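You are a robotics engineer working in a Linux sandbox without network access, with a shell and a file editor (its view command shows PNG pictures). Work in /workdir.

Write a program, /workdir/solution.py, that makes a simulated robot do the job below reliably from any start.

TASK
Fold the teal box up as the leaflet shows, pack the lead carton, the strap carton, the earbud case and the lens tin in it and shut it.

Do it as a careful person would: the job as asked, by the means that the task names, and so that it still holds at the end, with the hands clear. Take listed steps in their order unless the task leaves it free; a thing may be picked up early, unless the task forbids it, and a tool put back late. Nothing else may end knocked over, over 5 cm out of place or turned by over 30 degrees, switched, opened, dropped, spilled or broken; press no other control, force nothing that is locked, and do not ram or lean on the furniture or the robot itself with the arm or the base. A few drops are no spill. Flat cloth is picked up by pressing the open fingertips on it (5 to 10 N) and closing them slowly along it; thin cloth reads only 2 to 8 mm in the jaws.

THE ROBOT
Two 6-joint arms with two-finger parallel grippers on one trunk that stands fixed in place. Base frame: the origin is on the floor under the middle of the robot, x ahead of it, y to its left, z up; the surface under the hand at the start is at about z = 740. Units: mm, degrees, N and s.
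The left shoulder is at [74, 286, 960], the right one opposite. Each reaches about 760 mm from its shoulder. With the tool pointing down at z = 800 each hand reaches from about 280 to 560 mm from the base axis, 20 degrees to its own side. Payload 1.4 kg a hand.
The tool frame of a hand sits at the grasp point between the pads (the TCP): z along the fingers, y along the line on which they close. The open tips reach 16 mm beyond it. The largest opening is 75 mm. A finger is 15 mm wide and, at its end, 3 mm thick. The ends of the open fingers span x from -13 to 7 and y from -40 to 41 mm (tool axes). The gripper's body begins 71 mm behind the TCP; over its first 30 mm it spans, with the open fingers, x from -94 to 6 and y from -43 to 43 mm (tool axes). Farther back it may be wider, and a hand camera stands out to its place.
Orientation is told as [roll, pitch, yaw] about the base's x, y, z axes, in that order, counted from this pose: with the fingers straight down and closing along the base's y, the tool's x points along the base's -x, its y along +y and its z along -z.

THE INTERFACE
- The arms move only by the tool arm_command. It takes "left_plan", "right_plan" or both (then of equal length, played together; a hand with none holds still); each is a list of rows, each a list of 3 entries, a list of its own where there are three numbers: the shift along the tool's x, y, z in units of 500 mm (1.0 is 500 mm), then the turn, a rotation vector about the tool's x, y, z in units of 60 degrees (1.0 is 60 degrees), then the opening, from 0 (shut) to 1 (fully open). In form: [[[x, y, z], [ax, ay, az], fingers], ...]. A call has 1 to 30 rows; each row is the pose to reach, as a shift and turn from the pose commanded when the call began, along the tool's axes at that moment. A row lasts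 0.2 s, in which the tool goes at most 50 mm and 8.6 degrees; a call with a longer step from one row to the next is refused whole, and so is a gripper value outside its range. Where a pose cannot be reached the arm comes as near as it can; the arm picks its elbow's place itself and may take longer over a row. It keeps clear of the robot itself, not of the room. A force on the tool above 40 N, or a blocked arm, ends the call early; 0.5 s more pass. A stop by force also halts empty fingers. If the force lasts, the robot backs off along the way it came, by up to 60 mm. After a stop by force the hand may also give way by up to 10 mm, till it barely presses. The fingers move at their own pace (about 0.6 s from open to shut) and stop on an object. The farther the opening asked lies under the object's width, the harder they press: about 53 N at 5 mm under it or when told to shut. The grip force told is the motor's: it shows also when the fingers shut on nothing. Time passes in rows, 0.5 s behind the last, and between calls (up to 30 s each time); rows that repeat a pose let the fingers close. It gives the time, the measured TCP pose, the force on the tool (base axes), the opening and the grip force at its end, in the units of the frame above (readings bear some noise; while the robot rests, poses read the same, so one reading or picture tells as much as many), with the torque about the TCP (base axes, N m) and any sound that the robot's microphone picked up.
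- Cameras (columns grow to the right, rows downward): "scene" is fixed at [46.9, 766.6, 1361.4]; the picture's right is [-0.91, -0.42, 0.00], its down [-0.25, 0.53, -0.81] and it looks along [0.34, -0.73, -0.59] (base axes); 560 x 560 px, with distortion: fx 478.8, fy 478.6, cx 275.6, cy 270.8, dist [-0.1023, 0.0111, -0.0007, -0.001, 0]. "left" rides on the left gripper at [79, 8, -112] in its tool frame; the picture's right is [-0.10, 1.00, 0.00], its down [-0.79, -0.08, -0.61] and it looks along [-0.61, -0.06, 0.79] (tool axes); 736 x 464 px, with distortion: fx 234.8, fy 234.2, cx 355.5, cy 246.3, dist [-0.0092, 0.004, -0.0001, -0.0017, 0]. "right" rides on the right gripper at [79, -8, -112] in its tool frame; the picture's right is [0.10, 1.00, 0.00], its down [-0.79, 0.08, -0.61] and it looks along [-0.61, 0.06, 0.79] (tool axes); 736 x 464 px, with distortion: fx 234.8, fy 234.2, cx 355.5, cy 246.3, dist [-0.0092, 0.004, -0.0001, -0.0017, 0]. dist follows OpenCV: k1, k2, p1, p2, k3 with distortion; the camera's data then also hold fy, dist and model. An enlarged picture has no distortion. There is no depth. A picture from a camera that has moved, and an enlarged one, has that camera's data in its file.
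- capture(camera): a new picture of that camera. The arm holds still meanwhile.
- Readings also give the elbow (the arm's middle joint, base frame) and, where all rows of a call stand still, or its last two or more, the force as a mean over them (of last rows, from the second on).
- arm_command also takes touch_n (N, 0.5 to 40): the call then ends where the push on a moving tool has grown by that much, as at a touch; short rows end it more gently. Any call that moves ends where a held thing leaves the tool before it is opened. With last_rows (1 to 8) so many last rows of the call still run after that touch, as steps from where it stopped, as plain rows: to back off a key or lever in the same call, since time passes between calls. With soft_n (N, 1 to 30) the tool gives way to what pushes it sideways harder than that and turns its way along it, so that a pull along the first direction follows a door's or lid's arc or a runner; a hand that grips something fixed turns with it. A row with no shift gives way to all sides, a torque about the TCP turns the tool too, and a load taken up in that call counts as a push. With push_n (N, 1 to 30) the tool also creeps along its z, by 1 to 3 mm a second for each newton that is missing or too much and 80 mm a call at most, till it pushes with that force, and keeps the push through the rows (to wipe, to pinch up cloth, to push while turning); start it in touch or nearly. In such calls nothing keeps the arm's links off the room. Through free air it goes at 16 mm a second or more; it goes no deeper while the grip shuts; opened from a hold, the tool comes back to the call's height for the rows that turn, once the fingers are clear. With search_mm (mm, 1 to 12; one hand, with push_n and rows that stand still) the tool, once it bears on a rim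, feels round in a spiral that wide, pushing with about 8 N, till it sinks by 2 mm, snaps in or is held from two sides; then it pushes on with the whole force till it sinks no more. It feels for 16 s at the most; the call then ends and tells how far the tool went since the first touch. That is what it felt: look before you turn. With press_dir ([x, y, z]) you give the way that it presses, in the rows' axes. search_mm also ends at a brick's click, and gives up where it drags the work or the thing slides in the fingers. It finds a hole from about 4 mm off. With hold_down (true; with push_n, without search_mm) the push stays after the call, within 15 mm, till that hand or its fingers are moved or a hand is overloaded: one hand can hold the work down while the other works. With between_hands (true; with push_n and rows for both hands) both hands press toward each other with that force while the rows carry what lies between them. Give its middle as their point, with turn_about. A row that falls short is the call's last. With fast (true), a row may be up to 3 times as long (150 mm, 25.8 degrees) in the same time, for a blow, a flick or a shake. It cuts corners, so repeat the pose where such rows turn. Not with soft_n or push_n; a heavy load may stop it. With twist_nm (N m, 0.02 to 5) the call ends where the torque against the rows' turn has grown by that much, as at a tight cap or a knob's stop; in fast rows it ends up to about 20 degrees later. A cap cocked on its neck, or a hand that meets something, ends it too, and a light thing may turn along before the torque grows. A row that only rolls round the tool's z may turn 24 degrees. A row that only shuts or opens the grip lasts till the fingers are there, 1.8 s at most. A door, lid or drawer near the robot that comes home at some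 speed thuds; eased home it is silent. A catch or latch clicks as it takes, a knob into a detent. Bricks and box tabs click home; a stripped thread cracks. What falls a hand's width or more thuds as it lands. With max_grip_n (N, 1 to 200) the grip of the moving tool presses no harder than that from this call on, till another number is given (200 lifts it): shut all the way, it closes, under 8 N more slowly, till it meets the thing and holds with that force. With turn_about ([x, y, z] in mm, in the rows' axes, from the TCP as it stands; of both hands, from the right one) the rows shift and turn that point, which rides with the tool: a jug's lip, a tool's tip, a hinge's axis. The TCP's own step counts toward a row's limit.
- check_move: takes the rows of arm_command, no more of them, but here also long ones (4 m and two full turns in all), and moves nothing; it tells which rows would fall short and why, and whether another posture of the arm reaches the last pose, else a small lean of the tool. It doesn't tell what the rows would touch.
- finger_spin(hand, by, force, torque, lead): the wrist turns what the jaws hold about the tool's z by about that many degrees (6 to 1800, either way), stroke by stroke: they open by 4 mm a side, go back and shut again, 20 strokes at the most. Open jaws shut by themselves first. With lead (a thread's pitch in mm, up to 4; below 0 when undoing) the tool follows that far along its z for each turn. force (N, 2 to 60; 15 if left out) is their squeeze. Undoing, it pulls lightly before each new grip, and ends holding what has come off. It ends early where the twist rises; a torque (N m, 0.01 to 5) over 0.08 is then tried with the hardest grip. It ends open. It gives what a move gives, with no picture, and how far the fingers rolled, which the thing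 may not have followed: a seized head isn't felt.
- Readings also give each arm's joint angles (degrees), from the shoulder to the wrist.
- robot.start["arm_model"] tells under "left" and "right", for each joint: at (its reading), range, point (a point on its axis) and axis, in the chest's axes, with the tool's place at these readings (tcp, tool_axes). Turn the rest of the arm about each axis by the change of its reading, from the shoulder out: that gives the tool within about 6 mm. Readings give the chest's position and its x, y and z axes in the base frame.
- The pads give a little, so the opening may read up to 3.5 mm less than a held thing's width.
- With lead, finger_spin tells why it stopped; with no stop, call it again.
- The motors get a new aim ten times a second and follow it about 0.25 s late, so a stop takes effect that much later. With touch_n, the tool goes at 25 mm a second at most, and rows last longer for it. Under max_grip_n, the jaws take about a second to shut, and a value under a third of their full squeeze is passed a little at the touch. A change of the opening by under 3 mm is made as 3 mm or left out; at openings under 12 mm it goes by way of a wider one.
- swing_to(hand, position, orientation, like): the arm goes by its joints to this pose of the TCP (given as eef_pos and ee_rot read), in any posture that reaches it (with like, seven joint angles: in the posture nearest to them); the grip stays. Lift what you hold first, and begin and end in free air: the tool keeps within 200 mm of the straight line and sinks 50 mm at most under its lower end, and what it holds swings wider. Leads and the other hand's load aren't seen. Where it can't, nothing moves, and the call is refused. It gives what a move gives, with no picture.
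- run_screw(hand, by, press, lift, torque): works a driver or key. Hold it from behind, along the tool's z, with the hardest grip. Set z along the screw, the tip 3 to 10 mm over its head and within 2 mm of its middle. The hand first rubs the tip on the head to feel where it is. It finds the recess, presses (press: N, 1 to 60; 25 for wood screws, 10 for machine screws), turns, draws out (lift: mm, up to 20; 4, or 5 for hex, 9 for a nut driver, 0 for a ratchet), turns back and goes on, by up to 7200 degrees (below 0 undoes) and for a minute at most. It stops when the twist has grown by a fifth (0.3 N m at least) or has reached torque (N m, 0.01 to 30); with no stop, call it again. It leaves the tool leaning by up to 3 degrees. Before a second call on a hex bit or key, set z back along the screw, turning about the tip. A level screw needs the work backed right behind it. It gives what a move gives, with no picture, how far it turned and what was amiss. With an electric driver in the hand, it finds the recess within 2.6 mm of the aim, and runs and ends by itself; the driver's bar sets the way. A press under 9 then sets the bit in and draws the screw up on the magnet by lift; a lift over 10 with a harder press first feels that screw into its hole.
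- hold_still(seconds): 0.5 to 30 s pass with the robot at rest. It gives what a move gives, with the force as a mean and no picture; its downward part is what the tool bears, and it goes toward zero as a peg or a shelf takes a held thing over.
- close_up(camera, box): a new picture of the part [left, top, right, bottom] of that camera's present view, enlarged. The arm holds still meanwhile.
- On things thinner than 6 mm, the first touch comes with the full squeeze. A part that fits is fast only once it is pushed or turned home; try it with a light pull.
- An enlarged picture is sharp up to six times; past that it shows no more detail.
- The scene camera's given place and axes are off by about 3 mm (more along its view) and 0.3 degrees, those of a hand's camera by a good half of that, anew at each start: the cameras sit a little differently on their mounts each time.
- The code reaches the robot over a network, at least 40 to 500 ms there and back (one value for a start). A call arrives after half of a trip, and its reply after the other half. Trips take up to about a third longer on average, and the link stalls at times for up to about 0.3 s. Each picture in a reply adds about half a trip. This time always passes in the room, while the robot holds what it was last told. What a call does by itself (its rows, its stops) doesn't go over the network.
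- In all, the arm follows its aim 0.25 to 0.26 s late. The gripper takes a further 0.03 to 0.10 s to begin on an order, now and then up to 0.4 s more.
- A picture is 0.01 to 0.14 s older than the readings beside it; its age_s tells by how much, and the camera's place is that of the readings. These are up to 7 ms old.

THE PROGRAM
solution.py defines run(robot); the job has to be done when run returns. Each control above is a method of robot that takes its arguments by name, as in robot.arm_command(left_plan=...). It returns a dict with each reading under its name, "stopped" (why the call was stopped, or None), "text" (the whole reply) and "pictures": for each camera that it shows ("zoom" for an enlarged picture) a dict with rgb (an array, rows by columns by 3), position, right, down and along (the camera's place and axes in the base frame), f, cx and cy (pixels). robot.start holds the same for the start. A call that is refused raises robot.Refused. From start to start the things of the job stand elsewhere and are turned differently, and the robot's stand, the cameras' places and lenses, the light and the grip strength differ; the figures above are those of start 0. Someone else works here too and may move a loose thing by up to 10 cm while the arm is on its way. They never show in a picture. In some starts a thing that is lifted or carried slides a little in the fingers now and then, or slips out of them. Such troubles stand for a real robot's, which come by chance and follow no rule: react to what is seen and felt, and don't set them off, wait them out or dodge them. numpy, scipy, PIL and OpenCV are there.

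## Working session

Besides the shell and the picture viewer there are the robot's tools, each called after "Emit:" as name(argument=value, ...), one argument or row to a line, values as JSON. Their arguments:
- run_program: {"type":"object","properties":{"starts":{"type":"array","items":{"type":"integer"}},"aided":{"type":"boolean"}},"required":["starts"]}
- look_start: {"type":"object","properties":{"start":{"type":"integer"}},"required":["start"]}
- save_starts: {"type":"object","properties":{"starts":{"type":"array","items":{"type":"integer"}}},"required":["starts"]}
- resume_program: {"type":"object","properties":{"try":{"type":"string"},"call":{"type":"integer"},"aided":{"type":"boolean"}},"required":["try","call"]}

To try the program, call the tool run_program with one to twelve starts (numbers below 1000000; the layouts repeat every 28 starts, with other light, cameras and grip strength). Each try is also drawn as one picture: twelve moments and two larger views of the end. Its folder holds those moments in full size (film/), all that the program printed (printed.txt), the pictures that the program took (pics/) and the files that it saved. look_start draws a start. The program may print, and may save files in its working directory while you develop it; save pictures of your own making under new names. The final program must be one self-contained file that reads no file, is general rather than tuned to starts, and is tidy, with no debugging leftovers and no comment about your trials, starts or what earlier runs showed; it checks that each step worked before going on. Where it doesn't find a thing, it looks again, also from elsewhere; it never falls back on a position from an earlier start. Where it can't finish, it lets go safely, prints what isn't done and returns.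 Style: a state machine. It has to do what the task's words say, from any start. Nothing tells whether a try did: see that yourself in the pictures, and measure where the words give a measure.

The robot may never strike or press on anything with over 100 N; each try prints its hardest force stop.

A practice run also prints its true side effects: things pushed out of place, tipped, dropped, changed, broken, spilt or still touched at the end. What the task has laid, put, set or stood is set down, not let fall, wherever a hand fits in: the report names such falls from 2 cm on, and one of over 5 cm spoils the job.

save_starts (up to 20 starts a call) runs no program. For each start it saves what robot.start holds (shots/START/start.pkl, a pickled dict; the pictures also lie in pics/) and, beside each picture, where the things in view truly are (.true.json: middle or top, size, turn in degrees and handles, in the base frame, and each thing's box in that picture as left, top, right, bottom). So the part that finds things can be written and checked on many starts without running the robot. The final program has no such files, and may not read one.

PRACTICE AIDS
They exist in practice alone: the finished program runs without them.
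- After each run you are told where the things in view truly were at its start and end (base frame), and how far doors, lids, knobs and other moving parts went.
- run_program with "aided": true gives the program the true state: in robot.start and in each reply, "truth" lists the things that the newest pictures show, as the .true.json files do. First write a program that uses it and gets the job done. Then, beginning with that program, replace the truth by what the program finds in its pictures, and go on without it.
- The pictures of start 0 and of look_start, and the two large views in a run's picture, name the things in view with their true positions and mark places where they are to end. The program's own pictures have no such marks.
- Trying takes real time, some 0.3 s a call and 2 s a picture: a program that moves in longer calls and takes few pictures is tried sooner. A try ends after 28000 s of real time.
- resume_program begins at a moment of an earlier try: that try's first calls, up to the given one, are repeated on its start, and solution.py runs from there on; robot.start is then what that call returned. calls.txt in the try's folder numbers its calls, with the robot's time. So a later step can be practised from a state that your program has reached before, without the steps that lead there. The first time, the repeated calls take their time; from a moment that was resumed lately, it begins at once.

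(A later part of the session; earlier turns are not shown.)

View /workdir/tmp/sc0.png

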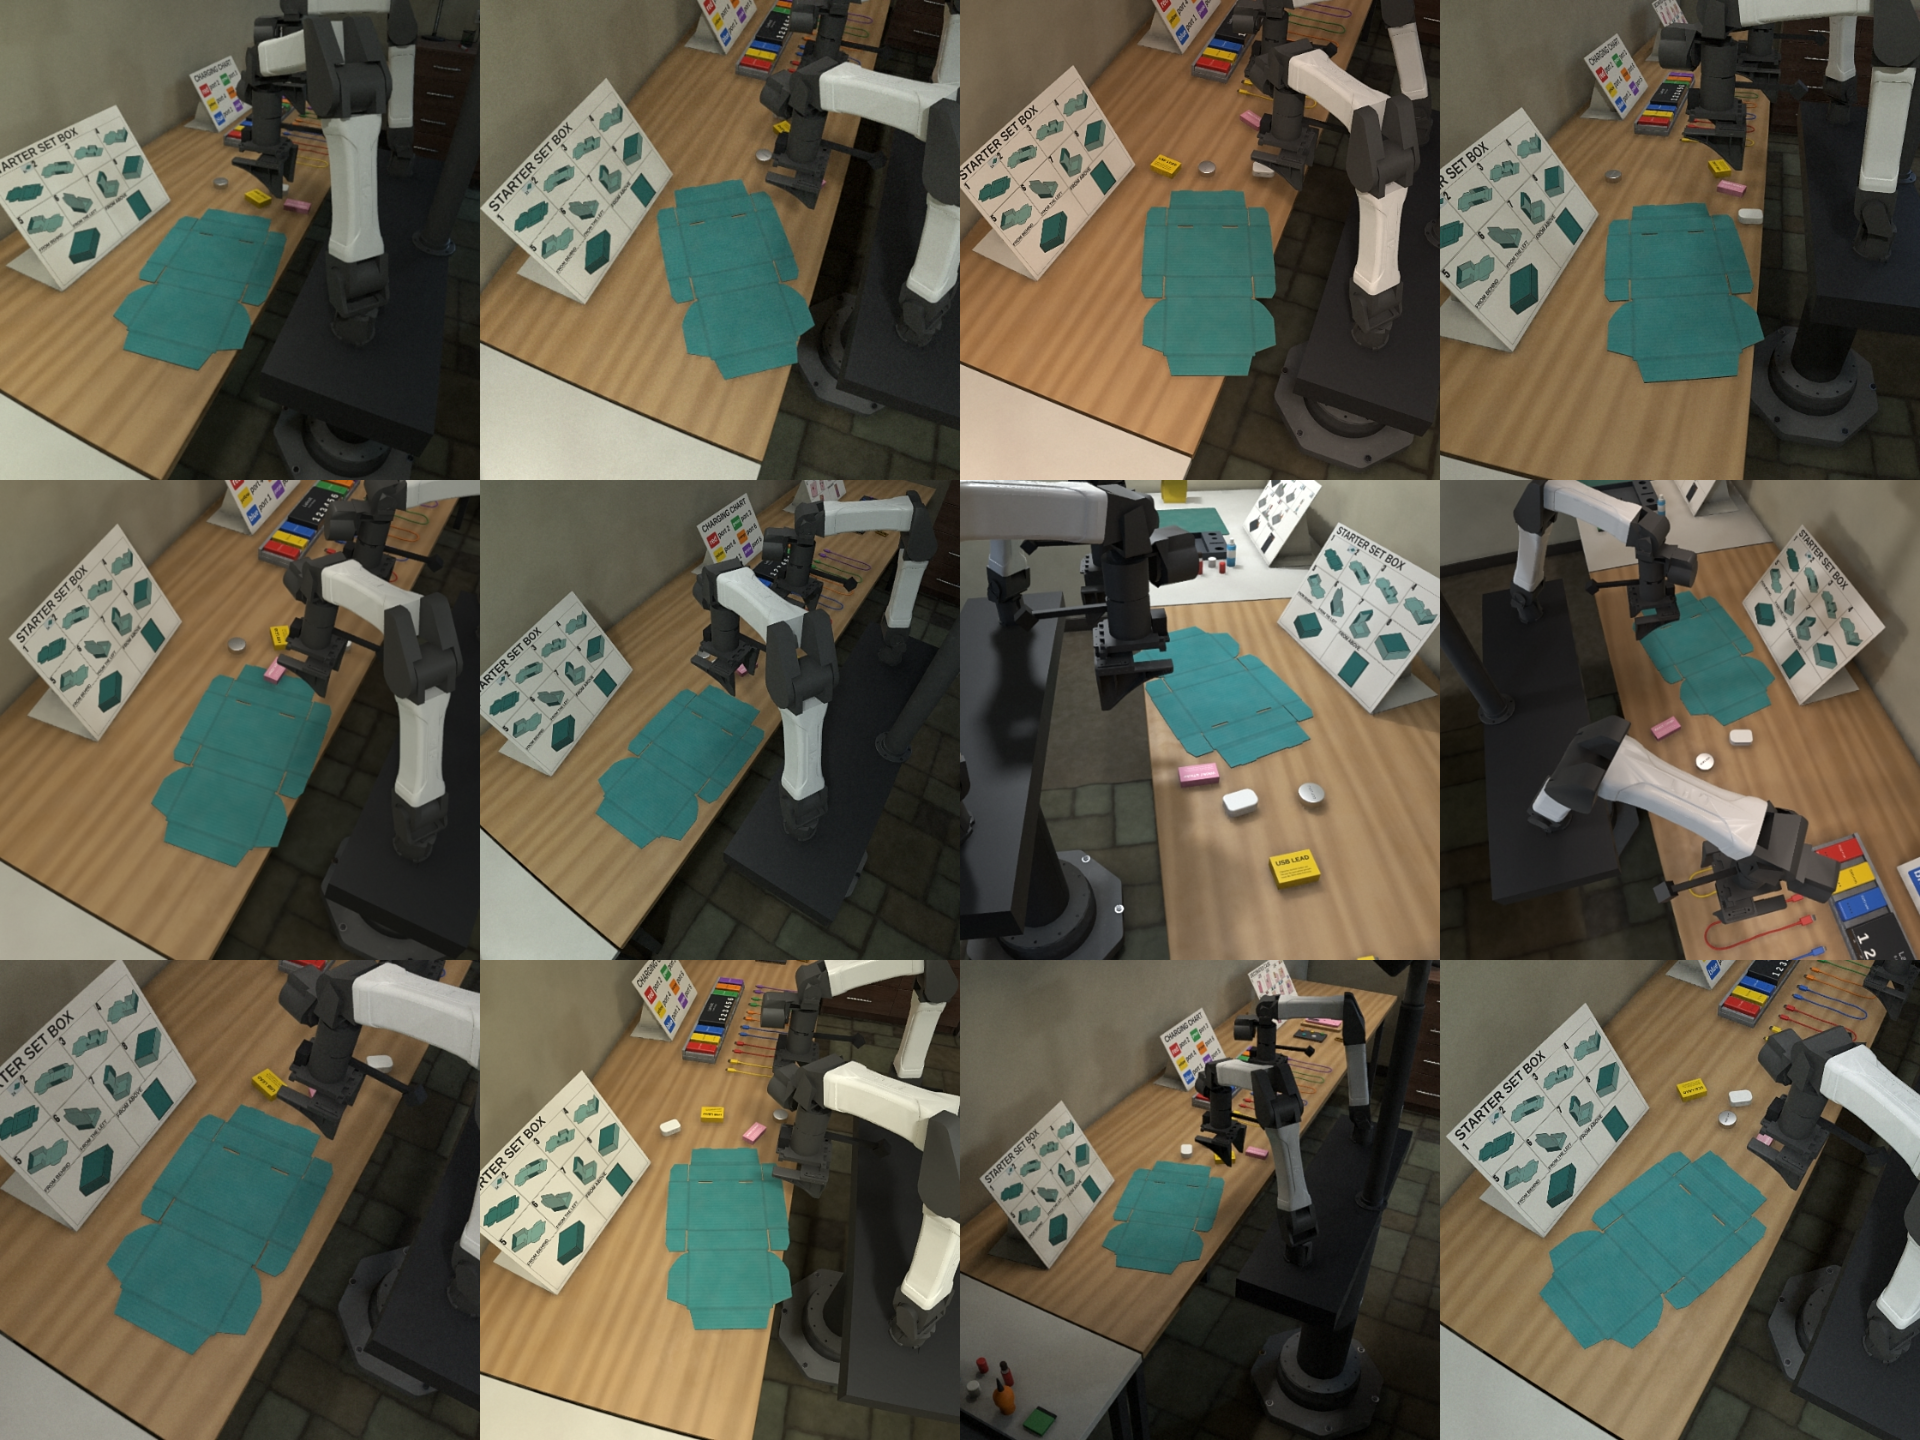

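View /workdir/tmp/sc12.png

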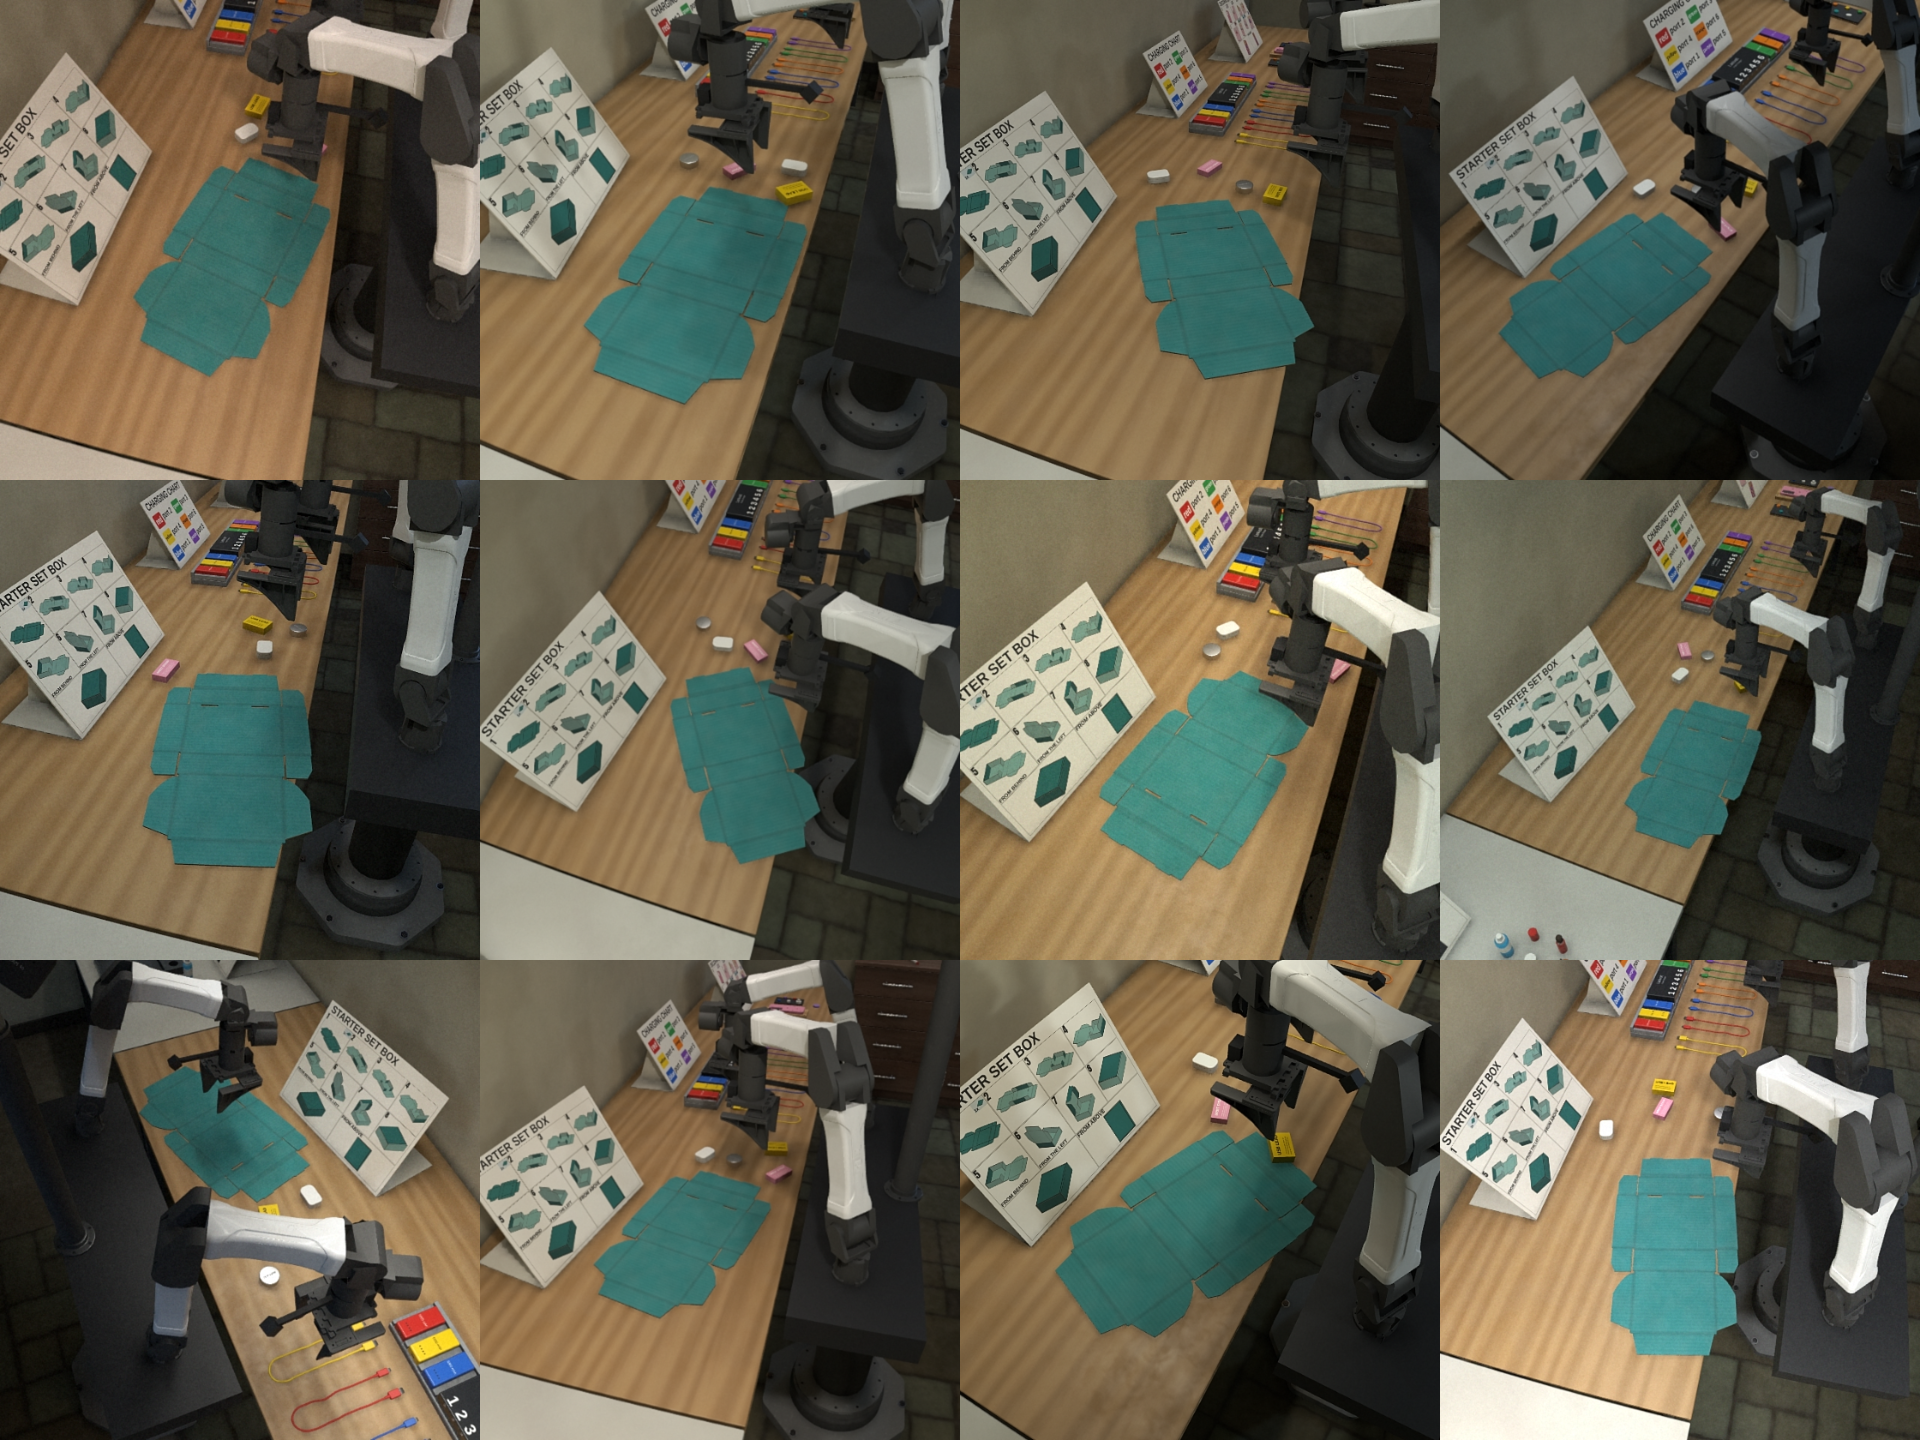

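```bash
cd /workdir; cat > solution.py <<'E'
import numpy as np, cv2, time
def run(robot):
    print(dir(robot))
    r=robot.close_up(camera='scene',box=[0,70,200,330])
    print(r['text'], {k:(v if k!='rgb' else v.shape) for k,v in r['pictures']['zoom'].items()})
    r=robot.close_up(camera='scene',box=[0,150,110,260])
    r=robot.close_up(camera='scene',box=[70,90,180,200])
    r=robot.close_up(camera='scene',box=[20,210,130,320])
    r=robot.close_up(camera='scene',box=[180,200,390,460])
    r=robot.close_up(camera='left',box=[230,100,620,330])
    r=robot.close_up(camera='right',box=[430,280,680,464])
    r=robot.arm_command(left_plan=[[[0,0,-0.02],[0,0,0],0]]*4)
    print(r['text']); print(r.keys()); print(r['pictures'].keys())
    r=robot.check_move(left_plan=[[[0,0,-0.02],[0,0,0],0],[[1,0,-0.02],[0,0,0],0]])
    print(r)
    print(r['truth'] if 'truth' in r else None)
    for t in robot.start['truth']: print(t)
E
```

```text
(no output)
```

Emit:
run_program(
  starts=[2],
  aided=true,
)

```text
start 2: the program ran to its end; ended at 3 s after 9 calls; force stops 0; side effects: none; picture: runs/003_start2/film.png
truly, at the start (base frame, mm): teal box middle [443.0, 135.0, 741.0], turned 21.0 degrees; lead carton middle [640.0, -77.0, 750.0], turned 171.0 degrees; teal box inside top [442.0, 136.0, 743.0], turned 21.0 degrees; strap carton middle [488.0, -340.0, 748.0], turned 154.0 degrees; earbud case middle [401.0, -159.0, 750.0], turned -165.0 degrees; lens tin middle [538.0, -107.0, 749.0], turned 85.0 degrees; teal box left side middle [328.0, 90.0, 741.0], turned to 0.0 degrees (shut 90.0, open 0.0); teal box left back ear middle [291.0, 185.0, 741.0], turned to 0.0 degrees (shut 90.0, open 0.0); teal box left front ear middle [365.0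, -6.0, 741.0], turned to -0.0 degrees (shut 90.0, open 0.0); yellow lead middle [437.0, -485.0, 742.0]; teal box inner wall middle [502.0, -17.0, 741.0], turned to -0.0 degrees (shut 90.0, open 0.0); teal box left lid wing middle [264.0, 284.0, 741.0], turned to 0.0 degrees (shut 90.0, open 0.0); teal box back wall middle [405.0, 231.0, 741.0], turned to -0.0 degrees (shut 90.0, open 0.0); teal box front wall middle [480.0, 39.0, 741.0], turned to -0.0 degrees (shut 90.0, open 0.0); teal box wall top middle [491.0, 11.0, 741.0], turned to -0.0 degrees (shut 90.0, open 0.0); small yellow plug middle [557.0, -461.0, 744.0], turned -90.0 degrees
truly, at the end (base frame, mm): teal box middle [443.0, 135.0, 741.0], turned 21.0 degrees; lead carton middle [640.0, -77.0, 750.0], turned 171.0 degrees; teal box inside top [442.0, 136.0, 743.0], turned 21.0 degrees; strap carton middle [488.0, -340.0, 748.0], turned 154.0 degrees; earbud case middle [401.0, -159.0, 750.0], turned -165.0 degrees; lens tin middle [538.0, -107.0, 749.0], turned 85.0 degrees; teal box left side middle [328.0, 90.0, 741.0], turned to 0.0 degrees (shut 90.0, open 0.0); teal box left back ear middle [291.0, 185.0, 741.0], turned to 0.0 degrees (shut 90.0, open 0.0); teal box left front ear middle [365.0, -6.0, 741.0], turned to -0.0 degrees (shut 90.0, open 0.0); yellow lead middle [437.0, -485.0, 742.0]; teal box inner wall middle [502.0, -17.0, 741.0], turned to -0.0 degrees (shut 90.0, open 0.0); teal box left lid wing middle [264.0, 284.0, 741.0], turned to 0.0 degrees (shut 90.0, open 0.0); teal box back wall middle [405.0, 231.0, 741.0], turned to -0.0 degrees (shut 90.0, open 0.0); teal box wall top middle [491.0, 11.0, 741.0], turned to -0.0 degrees (shut 90.0, open 0.0); small yellow plug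 middle [557.0, -461.0, 744.0], turned -90.0 degrees; teal box front wall middle [480.0, 39.0, 741.0], turned to -0.0 degrees (shut 90.0, open 0.0)
truly, parts that move: teal box left side turns from 90 (shut) to 0 (open) degrees: 0 at the start, 0 to 0 on the way, 0 at the end; teal box left back ear turns from 90 (shut) to 0 (open) degrees: 0 at the start, 0 to 0 on the way, 0 at the end; teal box left front ear turns from 90 (shut) to 0 (open) degrees: -0 at the start, -0 to -0 on the way, -0 at the end; teal box inner wall turns from 90 (shut) to 0 (open) degrees: -0 at the start, -0 to -0 on the way, -0 at the end; teal box left lid wing turns from 90 (shut) to 0 (open) degrees: 0 at the start, 0 to 0 on the way, 0 at the end; teal box back wall turns from 90 (shut) to 0 (open) degrees: -0 at the start, -0 to -0 on the way, -0 at the end; teal box front wall turns from 90 (shut) to 0 (open) degrees: -0 at the start, -0 to -0 on the way, -0 at the end; teal box wall top turns from 90 (shut) to 0 (open) degrees: -0 at the start, -0 to -0 on the way, -0 at the end
], 'yaw': 171.0, 'tilt': 0, 'foot_top_z': [740.0, 760.0]}
{'name': 'teal box inside', 'top': [442.0, 136.0, 743.0], 'size': [166.0, 116.0], 'yaw': 21.0}
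{'name': 'strap carton', 'centre': [488.0, -340.0, 748.0], 'size': [70.0, 36.0, 17.0], 'yaw': 154.0, 'tilt': 0, 'foot_top_z': [740.0, 757.0]}
{'name': 'earbud case', 'centre': [401.0, -159.0, 750.0], 'size': [58.0, 38.0, 21.0], 'yaw': -165.0, 'tilt': 0, 'foot_top_z': [740.0, 761.0]}
{'name': 'lens tin', 'centre': [538.0, -107.0, 749.0], 'size': [46.0, 46.0, 18.0], 'yaw': 85.0, 'tilt': 0, 'foot_top_z': [740.0, 758.0]}
{'name': 'teal box left side', 'centre': [328.0, 90.0, 741.0], 'moves': 'turns', 'axis': [-0.36, 0.93, 0.0], 'pivot': [353.0, 100.0, 741.0], 'now': 0.0, 'shut_open': [90.0, 0.0]}
{'name': 'teal box left back ear', 'centre': [291.0, 185.0, 741.0], 'handles': [[292.0, 210.0, 741.0]], 'moves': 'turns', 'axis': [0.93, 0.36, 0.0], 'pivot': [301.0, 158.0, 741.0], 'now': 0.0, 'shut_open': [90.0, 0.0]}
{'name': 'teal box left front ear', 'centre': [365.0, -6.0, 741.0], 'handles': [[384.0, -23.0, 741.0]], 'moves': 'turns', 'axis': [-0.93, -0.36, 0.0], 'pivot': [354.0, 21.0, 741.0], 'now': -0.0, 'shut_open': [90.0, 0.0]}
{'name': 'yellow lead', 'centre': [437.0, -485.0, 742.0], 'corners': [[539.0, -509.0, 744.0], [539.0, -461.0, 744.0], [353.0, -467.0, 742.0], [351.0, -505.0, 742.0]], 'top_z': 744.0}
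{'name': 'teal box inner wall', 'centre': [502.0, -17.0, 741.0], 'handles': [[508.0, -34.0, 741.0]], 'moves': 'turns', 'axis': [-0.93, -0.36, 0.0], 'pivot': [492.0, 8.0, 741.0], 'now': -0.0, 'shut_open': [90.0, 0.0]}
{'name': 'teal box left lid wing', 'centre': [264.0, 284.0, 741.0], 'handles': [[243.0, 290.0, 741.0]], 'moves': 'turns', 'axis': [-0.36, 0.93, 0.0], 'pivot': [284.0, 289.0, 741.0], 'now': 0.0, 'shut_open': [90.0, 0.0]}
{'name': 'teal box back wall', 'centre': [405.0, 231.0, 741.0], 'moves': 'turns', 'axis': [0.93, 0.36, 0.0], 'pivot': [415.0, 206.0, 741.0], 'now': -0.0, 'shut_open': [90.0, 0.0]}
{'name': 'teal box front wall', 'centre': [480.0, 39.0, 741.0], 'moves': 'turns', 'axis': [-0.93, -0.36, 0.0], 'pivot': [471.0, 63.0, 741.0], 'now': -0.0, 'shut_open': [90.0, 0.0]}
{'name': 'teal box wall top', 'centre': [491.0, 11.0, 741.0], 'moves': 'turns', 'axis': [-0.93, -0.36, 0.0], 'pivot': [490.0, 14.0, 741.0], 'now': -0.0, 'shut_open': [90.0, 0.0]}
{'name': 'small yellow plug', 'centre': [557.0, -461.0, 744.0], 'size': [13.0, 8.0, 40.0], 'yaw': -90.0, 'tilt': 90, 'foot_top_z': [740.0, 748.0]}
```

```bash
cd /workdir; ls -R runs/003_start2; cat runs/003_start2/calls.txt; head -c 6000 runs/003_start2/printed.txt
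```

```text
runs/003_start2:
calls.txt
film
film.png
pics
printed.txt
solution.py

runs/003_start2/film:
00_0s.png
01_0s.png
02_0s.png
03_0s.png
04_0s.png
05_0s.png
06_3s.png
07_3s.png
08_3s.png
09_3s.png
10_3s.png
11_3s.png

runs/003_start2/pics:
000_left.json
000_left.png
000_right.json
000_right.png
000_scene.json
000_scene.png
001_zoom.json
001_zoom.png
002_zoom.json
002_zoom.png
003_zoom.json
003_zoom.png
004_zoom.json
004_zoom.png
005_zoom.json
005_zoom.png
006_zoom.json
006_zoom.png
007_zoom.json
007_zoom.png
1 0.1 s close_up
2 0.3 s close_up
3 0.4 s close_up
4 0.6 s close_up
5 0.8 s close_up
6 0.9 s close_up
7 1.1 s close_up
8 2.6 s arm_command
9 2.8 s check_move
['Refused', '__class__', '__delattr__', '__dict__', '__dir__', '__doc__', '__eq__', '__firstlineno__', '__format__', '__ge__', '__getattr__', '__getattribute__', '__getstate__', '__gt__', '__hash__', '__init__', '__init_subclass__', '__le__', '__lt__', '__module__', '__ne__', '__new__', '__reduce__', '__reduce_ex__', '__repr__', '__setattr__', '__sizeof__', '__static_attributes__', '__str__', '__subclasshook__', '__weakref__', '_answer', '_n', 'start']
2.11 times; it has an f, cx and cy of its own {'position': array([ 153.7,  938.6, 1813.6]), 'right': array([-0.9298, -0.368 ,  0.    ]), 'down': array([-0.2816,  0.7115, -0.6438]), 'along': array([ 0.2369, -0.5986, -0.7652]), 'f': 1463.9, 'cx': 639.3, 'cy': 432.9, 'age_s': 0.048, 'rgb': (560, 560, 3)}
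clock: 2.6
left_eef_pos: [261.5, 72.0, 1016.2]
left_ee_rot: [-0.2, 0.2, -0.8]
left_wrist_force: [-0.9, 1.2, -1.9]
left_mean force: [-1.69, 1.38, -1.66]
left_wrist_torque: [-0.05, -0.02, 0.0]
left_finger_gap: 0.0
left_finger_force: 35.3
left_joint angles: [42.8, 14.6, 0.0, 80.0, 85.5, 89.7, 42.0]
left_elbow: [123.0, 241.0, 1215.9]
right_eef_pos: [382.7, -240.5, 950.5]
right_ee_rot: [0.7, 0.0, 0.4]
right_wrist_force: [0.2, -0.4, -0.3]
right_mean force: [-0.25, 0.15, 0.2]
right_wrist_torque: [0.03, 0.0, 0.0]
right_finger_gap: 75.0
right_finger_force: 0.1
right_joint angles: [9.0, 22.0, 0.0, 84.9, 72.9, 89.3, 8.6]
right_elbow: [178.0, -281.0, 1205.1]
left joints allow a turn about the tool's z of: [170.0, -70.0]
chest position: [0.1, 0.2, 960.0]
chest axes: [[1.0, 0.0, 0.0], [0.0, 1.0, 0.0], [0.0, 0.0, 1.0]]
dict_keys(['stopped', 'text', 'clock', 'left_eef_pos', 'left_ee_rot', 'left_wrist_force', 'left_mean force', 'left_wrist_torque', 'left_finger_gap', 'left_finger_force', 'left_joint angles', 'left_elbow', 'right_eef_pos', 'right_ee_rot', 'right_wrist_force', 'right_mean force', 'right_wrist_torque', 'right_finger_gap', 'right_finger_force', 'right_joint angles', 'right_elbow', "left joints allow a turn about the tool's z of", 'chest position', 'chest axes', 'truth', 'pictures'])
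dict_keys([])
{'stopped': None, 'text': "left hand would fall short: row 2 (row 2: the arm would meet the robot's body; short by 219.0 mm and 0.0 degrees; no clear posture reaches the last pose from here)", 'left hand would fall short': "row 2 (row 2: the arm would meet the robot's body; short by 219.0 mm and 0.0 degrees; no clear posture reaches the last pose from here)", 'truth': [{'name': 'teal box', 'centre': [443.0, 135.0, 741.0], 'size': [193.0, 153.0, 3.0], 'yaw': 21.0, 'tilt': 0, 'foot_top_z': [740.0, 743.0]}, {'name': 'lead carton', 'centre': [640.0, -77.0, 750.0], 'size': [66.0, 46.0, 20.0], 'yaw': 171.0, 'tilt': 0, 'foot_top_z': [740.0, 760.0]}, {'name': 'teal box inside', 'top': [442.0, 136.0, 743.0], 'size': [166.0, 116.0], 'yaw': 21.0}, {'name': 'strap carton', 'centre': [488.0, -340.0, 748.0], 'size': [70.0, 36.0, 17.0], 'yaw': 154.0, 'tilt': 0, 'foot_top_z': [740.0, 757.0]}, {'name': 'earbud case', 'centre': [401.0, -159.0, 750.0], 'size': [58.0, 38.0, 21.0], 'yaw': -165.0, 'tilt': 0, 'foot_top_z': [740.0, 761.0]}, {'name': 'lens tin', 'centre': [538.0, -107.0, 749.0], 'size': [46.0, 46.0, 18.0], 'yaw': 85.0, 'tilt': 0, 'foot_top_z': [740.0, 758.0]}, {'name': 'teal box left side', 'centre': [328.0, 90.0, 741.0], 'moves': 'turns', 'axis': [-0.36, 0.93, 0.0], 'pivot': [353.0, 100.0, 741.0], 'now': 0.0, 'shut_open': [90.0, 0.0]}, {'name': 'teal box left back ear', 'centre': [291.0, 185.0, 741.0], 'handles': [[292.0, 210.0, 741.0]], 'moves': 'turns', 'axis': [0.93, 0.36, 0.0], 'pivot': [301.0, 158.0, 741.0], 'now': 0.0, 'shut_open': [90.0, 0.0]}, {'name': 'teal box left front ear', 'centre': [365.0, -6.0, 741.0], 'handles': [[384.0, -23.0, 741.0]], 'moves': 'turns', 'axis': [-0.93, -0.36, 0.0], 'pivot': [354.0, 21.0, 741.0], 'now': -0.0, 'shut_open': [90.0, 0.0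]}, {'name': 'yellow lead', 'centre': [437.0, -485.0, 742.0], 'corners': [[539.0, -509.0, 744.0], [539.0, -461.0, 744.0], [353.0, -467.0, 742.0], [351.0, -505.0, 742.0]], 'top_z': 744.0}, {'name': 'teal box inner wall', 'centre': [502.0, -17.0, 741.0], 'handles': [[508.0, -34.0, 741.0]], 'moves': 'turns', 'axis': [-0.93, -0.36, 0.0], 'pivot': [492.0, 8.0, 741.0], 'now': -0.0, 'shut_open': [90.0, 0.0]}, {'name': 'teal box left lid wing', 'centre': [264.0, 284.0, 741.0], 'handles': [[243.0, 290.0, 741.0]], 'moves': 'turns', 'axis': [-0.36, 0.93, 0.0], 'pivot': [284.0, 289.0, 741.0], 'now': 0.0, 'shut_open': [90.0, 0.0]}, {'name': 'teal box back wall', 'centre': [405.0, 231.0, 741.0], 'moves': 'turns', 'axis': [0.93, 0.36, 0.0], 'pivot': [415.0, 206.0, 741.0], 'now': -0.0, 'shut_open': [90.0, 0.0]}, {'name': 'teal box wall top', 'centre': [491.0, 11.0, 741.0], 'moves': 'turns', 'axis': [-0.93, -0.36, 0.0], 'pivot': [490.0, 14.0, 741.0], 'now': -0.0, 'shut_open': [90.0, 0.0]}, {'name': 'small yellow plug', 'centre': [557.0, -461.0, 744.0], 'size': [13.0, 8.0, 40.0], 'yaw': -90.0, 'tilt': 90, 'foot_top_z': [740.0, 748.0]}, {'name': 'teal box front wall', 'centre': [480.0, 39.0, 741.0], 'moves': 'turns', 'axis': [-0.93, -0.36, 0.0], 'pivot': [471.0, 63.0, 741.0], 'now': -0.0, 'shut_open': [90.0, 0.0]}], 'pictures': {}}
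[{'name': 'teal box', 'centre': [443.0, 135.0, 741.0], 'size': [193.0, 153.0, 3.0], 'yaw': 21.0, 'tilt': 0, 'foot_top_z': [740.0, 743.0]}, {'name': 'lead carton', 'centre': [640.0, -77.0, 750.0], 'size': [66.0, 46.0, 20.0], 'yaw': 171.0, 'tilt': 0, 'foot_top_z': [740.0, 760.0]}, {'name': 'teal box inside', 'top': [442.0, 136.0, 743.0], 'size': [166.0, 116.0], 'yaw': 21.0}, {'name': 'strap carton', 'centre': [488.0, -340.0, 748.0], 'size': [70.0, 36.0, 17.0], 'yaw': 154.0, 'tilt': 0, 'foot_top_z': [740.0, 757.0]}, {'name': 'earbud case', 'centre': [401.0, -159.0, 750.0], 'size': [58.0, 38.0, 21.0], 'yaw': -165.0, 'tilt': 0, 'foot_top_z': [740.0, 761.0]}, {'name': 'lens tin', 'centre': [538.0, -107.0, 749.0], 'size': [46.0, 46.0, 18.0], 'yaw': 85.0, 'tilt': 0, 'foot_top_z': [740.0, 758.0]}, {'
```

```bash
cd /workdir; python3 -c "
import cv2,numpy as np
ims=[cv2.imread(f'runs/003_start2/pics/00{i}_zoom.png') for i in range(1,8)]
print([i.shape for i in ims])
cv2.imwrite('tmp/a.png',np.vstack([np.hstack(ims[:2]),np.hstack(ims[2:4])]))
"
```

```text
[(560, 560, 3), (560, 560, 3), (560, 560, 3), (560, 560, 3), (560, 560, 3), (461, 736, 3), (461, 736, 3)]
```

View /workdir/tmp/a.png

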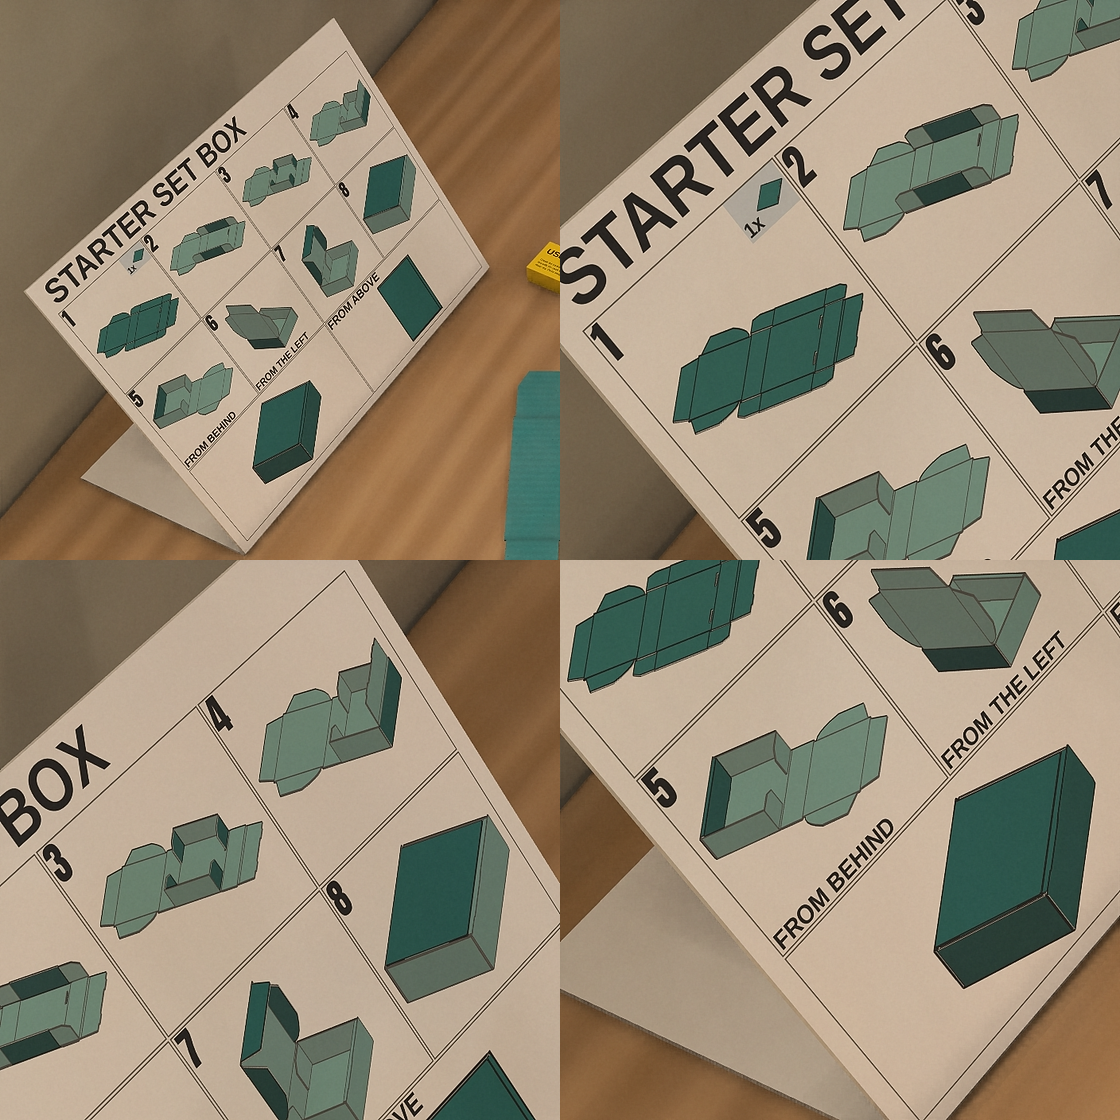

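View /workdir/runs/003_start2/pics/005_zoom.png

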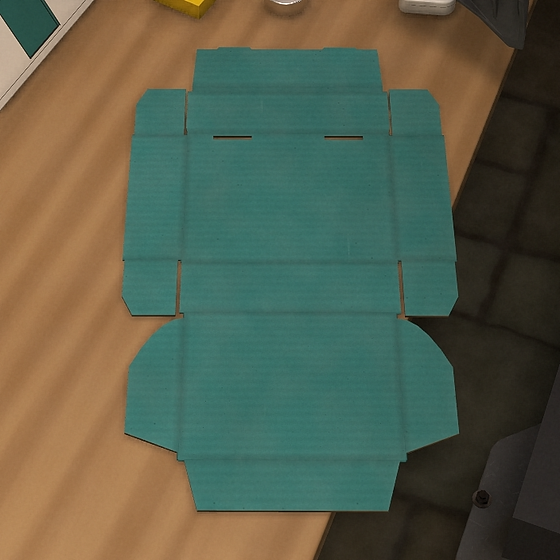

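```bash
cd /workdir; cat > dev/lib0.py <<'E'
import numpy as np, cv2, time, pickle
from scipy.spatial.transform import Rotation as Rot
np.set_printoptions(precision=1,suppress=True,linewidth=160)
R0=np.diag([-1.,1,-1])
def rot(axis,deg):
    a=np.asarray(axis,float); return Rot.from_rotvec(a/np.linalg.norm(a)*np.radians(deg)).as_matrix()
def rpy2R(r): return Rot.from_euler('xyz',r,degrees=True).as_matrix()@R0
def R2rpy(R): return Rot.from_matrix(R@R0).as_euler('xyz',degrees=True)
def rv(R): return np.degrees(Rot.from_matrix(R).as_rotvec())
def rm(v): return Rot.from_rotvec(np.radians(v)).as_matrix()
def V(*a): return np.array(a,float)
class Kin:
    def __init__(s,m,chest=(0,0,960.)):
        i=[0,1,3,4,5,6]
        s.at=np.array(m['at'])[i]; s.rng=np.array(m['range'])[i]
        s.pt=np.array(m['point'])[i]+chest; s.ax=np.array(m['axis'])[i]
        s.ax/=np.linalg.norm(s.ax,axis=1)[:,None]
        s.p=np.array(m['tcp'])+chest; s.R=Rot.from_matrix(np.array(m['tool_axes']).T).as_matrix()
    def chain(s,q):
        R=np.eye(3); t=np.zeros(3); P=[];A=[]
        for k in range(6):
            P.append(R@s.pt[k]+t); A.append(R@s.ax[k])
            Q=cv2.Rodrigues(s.ax[k]*np.radians(q[k]-s.at[k]))[0]
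            t=t+R@(s.pt[k]-Q@s.pt[k]); R=R@Q
        return R@s.p+t,R@s.R,np.array(P),np.array(A)
    def fk(s,q): return s.chain(q)[:2]
    def ik(s,p,R,q0,n=60):
        q=np.array(q0,float)
        for _ in range(n):
            pp,RR,P,A=s.chain(q)
            e=np.r_[p-pp,cv2.Rodrigues(R@RR.T)[0].ravel()*200]
            if np.linalg.norm(e)<0.05: break
            J=np.vstack([np.cross(A,pp-P).T,A.T*200])
            d=np.degrees(np.linalg.solve(J.T@J+25*np.eye(6),J.T@e))
            d*=min(1,20/np.abs(d).max())
            q=np.clip(q+d,s.rng[:,0],s.rng[:,1])
        return q,np.linalg.norm(e)
class Rig:
    def __init__(s,robot,cmd=None):
        s.robot=robot; s.r=robot.start; s.n=0
        s.cmd={h:[s.pos(h),s.R(h),s.r[h+'_finger_gap']/75] for h in('left','right')}
        if cmd:
            for h in cmd: s.cmd[h]=[V(*cmd[h][0]),rpy2R(cmd[h][1]),cmd[h][2]]
        s.log=[]
    def pos(s,h): return np.array(s.r[h+'_eef_pos'])
    def R(s,h): return rpy2R(s.r[h+'_ee_rot'])
    def q(s,h): return np.array(s.r[h+'_joint angles'])[[0,1,3,4,5,6]]
    def state(s):
        print('CMD',{h:[np.round(c[0],1).tolist(),np.round(R2rpy(c[1]),2).tolist(),round(float(c[2]),3)] for h,c in s.cmd.items()},'call',s.n)
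    def dense(s,h,way,v,w):
        p,R,g=s.cmd[h]; out=[]
        for wp in way:
            p2=p if wp[0] is None else np.asarray(wp[0],float); R2=R if len(wp)<2 or wp[1] is None else wp[1]; g2=g if len(wp)<3 or wp[2] is None else wp[2]
            d=rv(R2@R.T); n=max(1,int(np.ceil(max(np.linalg.norm(p2-p)/v,np.linalg.norm(d)/w)-1e-6)))
            for k in range(1,n+1): out.append((p+(p2-p)*k/n,rm(d*k/n)@R,g2))
            p,R,g=p2,R2,g2
        return out
    def go(s,left=None,right=None,v=30,w=8,say='',**kw):
        P={h:s.dense(h,x,v,w) for h,x in(('left',left),('right',right)) if x}
        n=max(len(x) for x in P.values())
        for x in P.values(): x+= [x[-1]]*(n-len(x))
        for k in range(0,n,30):
            a={}
            for h,x in P.items():
                p,R,_=s.cmd[h]
                a[h+'_plan']=[[(R.T@(q-p)/500).tolist(),(rv(R.T@Q)/60).tolist(),float(g)] for q,Q,g in x[k:k+30]]
                s.cmd[h]=list(x[k:k+30][-1])
            s.r=s.robot.arm_command(**a,**kw); s.n+=1
            if s.r['stopped']:
                print('  STOP',s.r['stopped'])
                for h in P: s.cmd[h][:2]=s.pos(h),s.R(h)
                break
        extra=[l for l in s.r['text'].split('\n') if not l.startswith(('clock','left_','right_','chest')) and 'joints allow' not in l]
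        for h in P:
            print(f'[{s.n}] {say} {h[0]} at',s.pos(h),'off',s.pos(h)-s.cmd[h][0],rv(s.R(h)@s.cmd[h][1].T),'F',np.array(s.r[h+'_wrist_force']),'gap',s.r[h+'_finger_gap'],'q',np.round(s.q(h)).astype(int),extra or '')
        return s.r
    def swing(s,h,p,R,like=None):
        kw={} if like is None else {'like':[float(x) for x in np.insert(like,2,0)]}
        s.r=s.robot.swing_to(hand=h,position=[float(x) for x in p],orientation=R2rpy(R).tolist(),**kw); s.n+=1
        s.cmd[h][:2]=np.array(p,float),R
        print(f'[{s.n}] swing {h[0]} at',s.pos(h),'off',s.pos(h)-s.cmd[h][0],rv(s.R(h)@R.T),'q',np.round(s.q(h)).astype(int),s.r['stopped'] or '')
    def pic(s,cam,box=None):
        r=s.robot.capture(camera=cam) if box is None else s.robot.close_up(camera=cam,box=[float(b) for b in box]); s.n+=1
        P=r['pictures'][cam if box is None else 'zoom']
        if 'truth' in r: s.truth={t['name']:t for t in r['truth']}
        s.log.append(dict(cam=cam,P=P,r={k:v for k,v in s.r.items() if k not in('pictures',)},truth=r.get('truth'),n=s.n))
        return P
    def zoom(s,p,size):
        P=s.scene; c=project(P,np.array([p],float))[0]
        h=max(47,size/2*P['f']/np.dot(np.array(p)-P['position'],P['along']))
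        c=np.clip(c,h,560-h)
        return s.pic('scene',[c[0]-h,c[1]-h,c[0]+h,c[1]+h])
    def angles(s):
        print('   ANG',{k[9:]:round(t['now']) for k,t in s.truth.items() if 'now' in t},s.truth.get('teal box',{}).get('centre'),s.truth.get('teal box',{}).get('yaw'),s.truth.get('teal box',{}).get('tilt'))
    def save(s): pickle.dump(s.log,open('log.pkl','wb'))
def camR(P): return np.array([P['right'],P['down'],P['along']])
def camK(P): return np.array([[P['f'],0,P['cx']],[0,P.get('fy',P['f']),P['cy']],[0,0,1]])
def project(P,X):
    c=(np.asarray(X,float)-P['position'])@camR(P).T
    x,y=c[...,0]/c[...,2],c[...,1]/c[...,2]
    if 'dist' in P:
        k1,k2,p1,p2,k3=P['dist']; r2=x*x+y*y; k=1+k1*r2+k2*r2*r2+k3*r2**3
        x,y=x*k+2*p1*x*y+p2*(r2+2*x*x),y*k+p1*(r2+2*y*y)+2*p2*x*y
    return np.stack([x*P['f']+P['cx'],y*P.get('fy',P['f'])+P['cy']],-1)
E
cat > dev/e1.py <<'E'
def run(robot):
    G=Rig(robot); G.scene=robot.start['pictures']['scene']
    T={t['name']:t for t in robot.start['truth']}
    c=V(*T['teal box']['centre']); B=rot([0,0,1],T['teal box']['yaw'])
    G.go(left=[(V(250,0,1000),R0)],right=[(V(300,-300,1000),R0)])
    for u in(-80,80):
        for v in(-110,20,150,270): G.zoom(c+B@V(u,v,0),200)
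    for yaw,g in((0,1),(90,1),(90,0),(45,0),(-20,0),(-20,1)):
        G.go(left=[(V(430,250,830),rot([0,0,1],-yaw+20)@R0,g)]*3); G.zoom(V(440,250,880),220); G.pic('left')
    for p,r in(((430,150,900),(0,0,0)),((480,100,870),(0,-20,-30)),((350,150,900),(0,-20,-30)),((400,300,900),(-30,0,-30)),((400,200,850),(0,0,-90)),((400,100,850),(0,0,60)),((430,150,900),(0,0,0))):
        G.go(left=[(V(*p),rpy2R(r),1)]); G.pic('left')
    G.go(left=[(V(300,400,950),R0,1)])
    for p,r in(((400,0,900),(0,0,45)),((430,80,870),(0,-20,45)),((430,130,830),(0,-40,45)),((400,0,850),(0,-30,90)),((350,50,850),(0,-10,0)),((400,0,900),(0,0,45))):
        G.go(right=[(V(*p),rpy2R(r),1)]); G.pic('right')
    G.save()
E
cat dev/lib0.py dev/e1.py > solution.py
```

```text
(no output)
```

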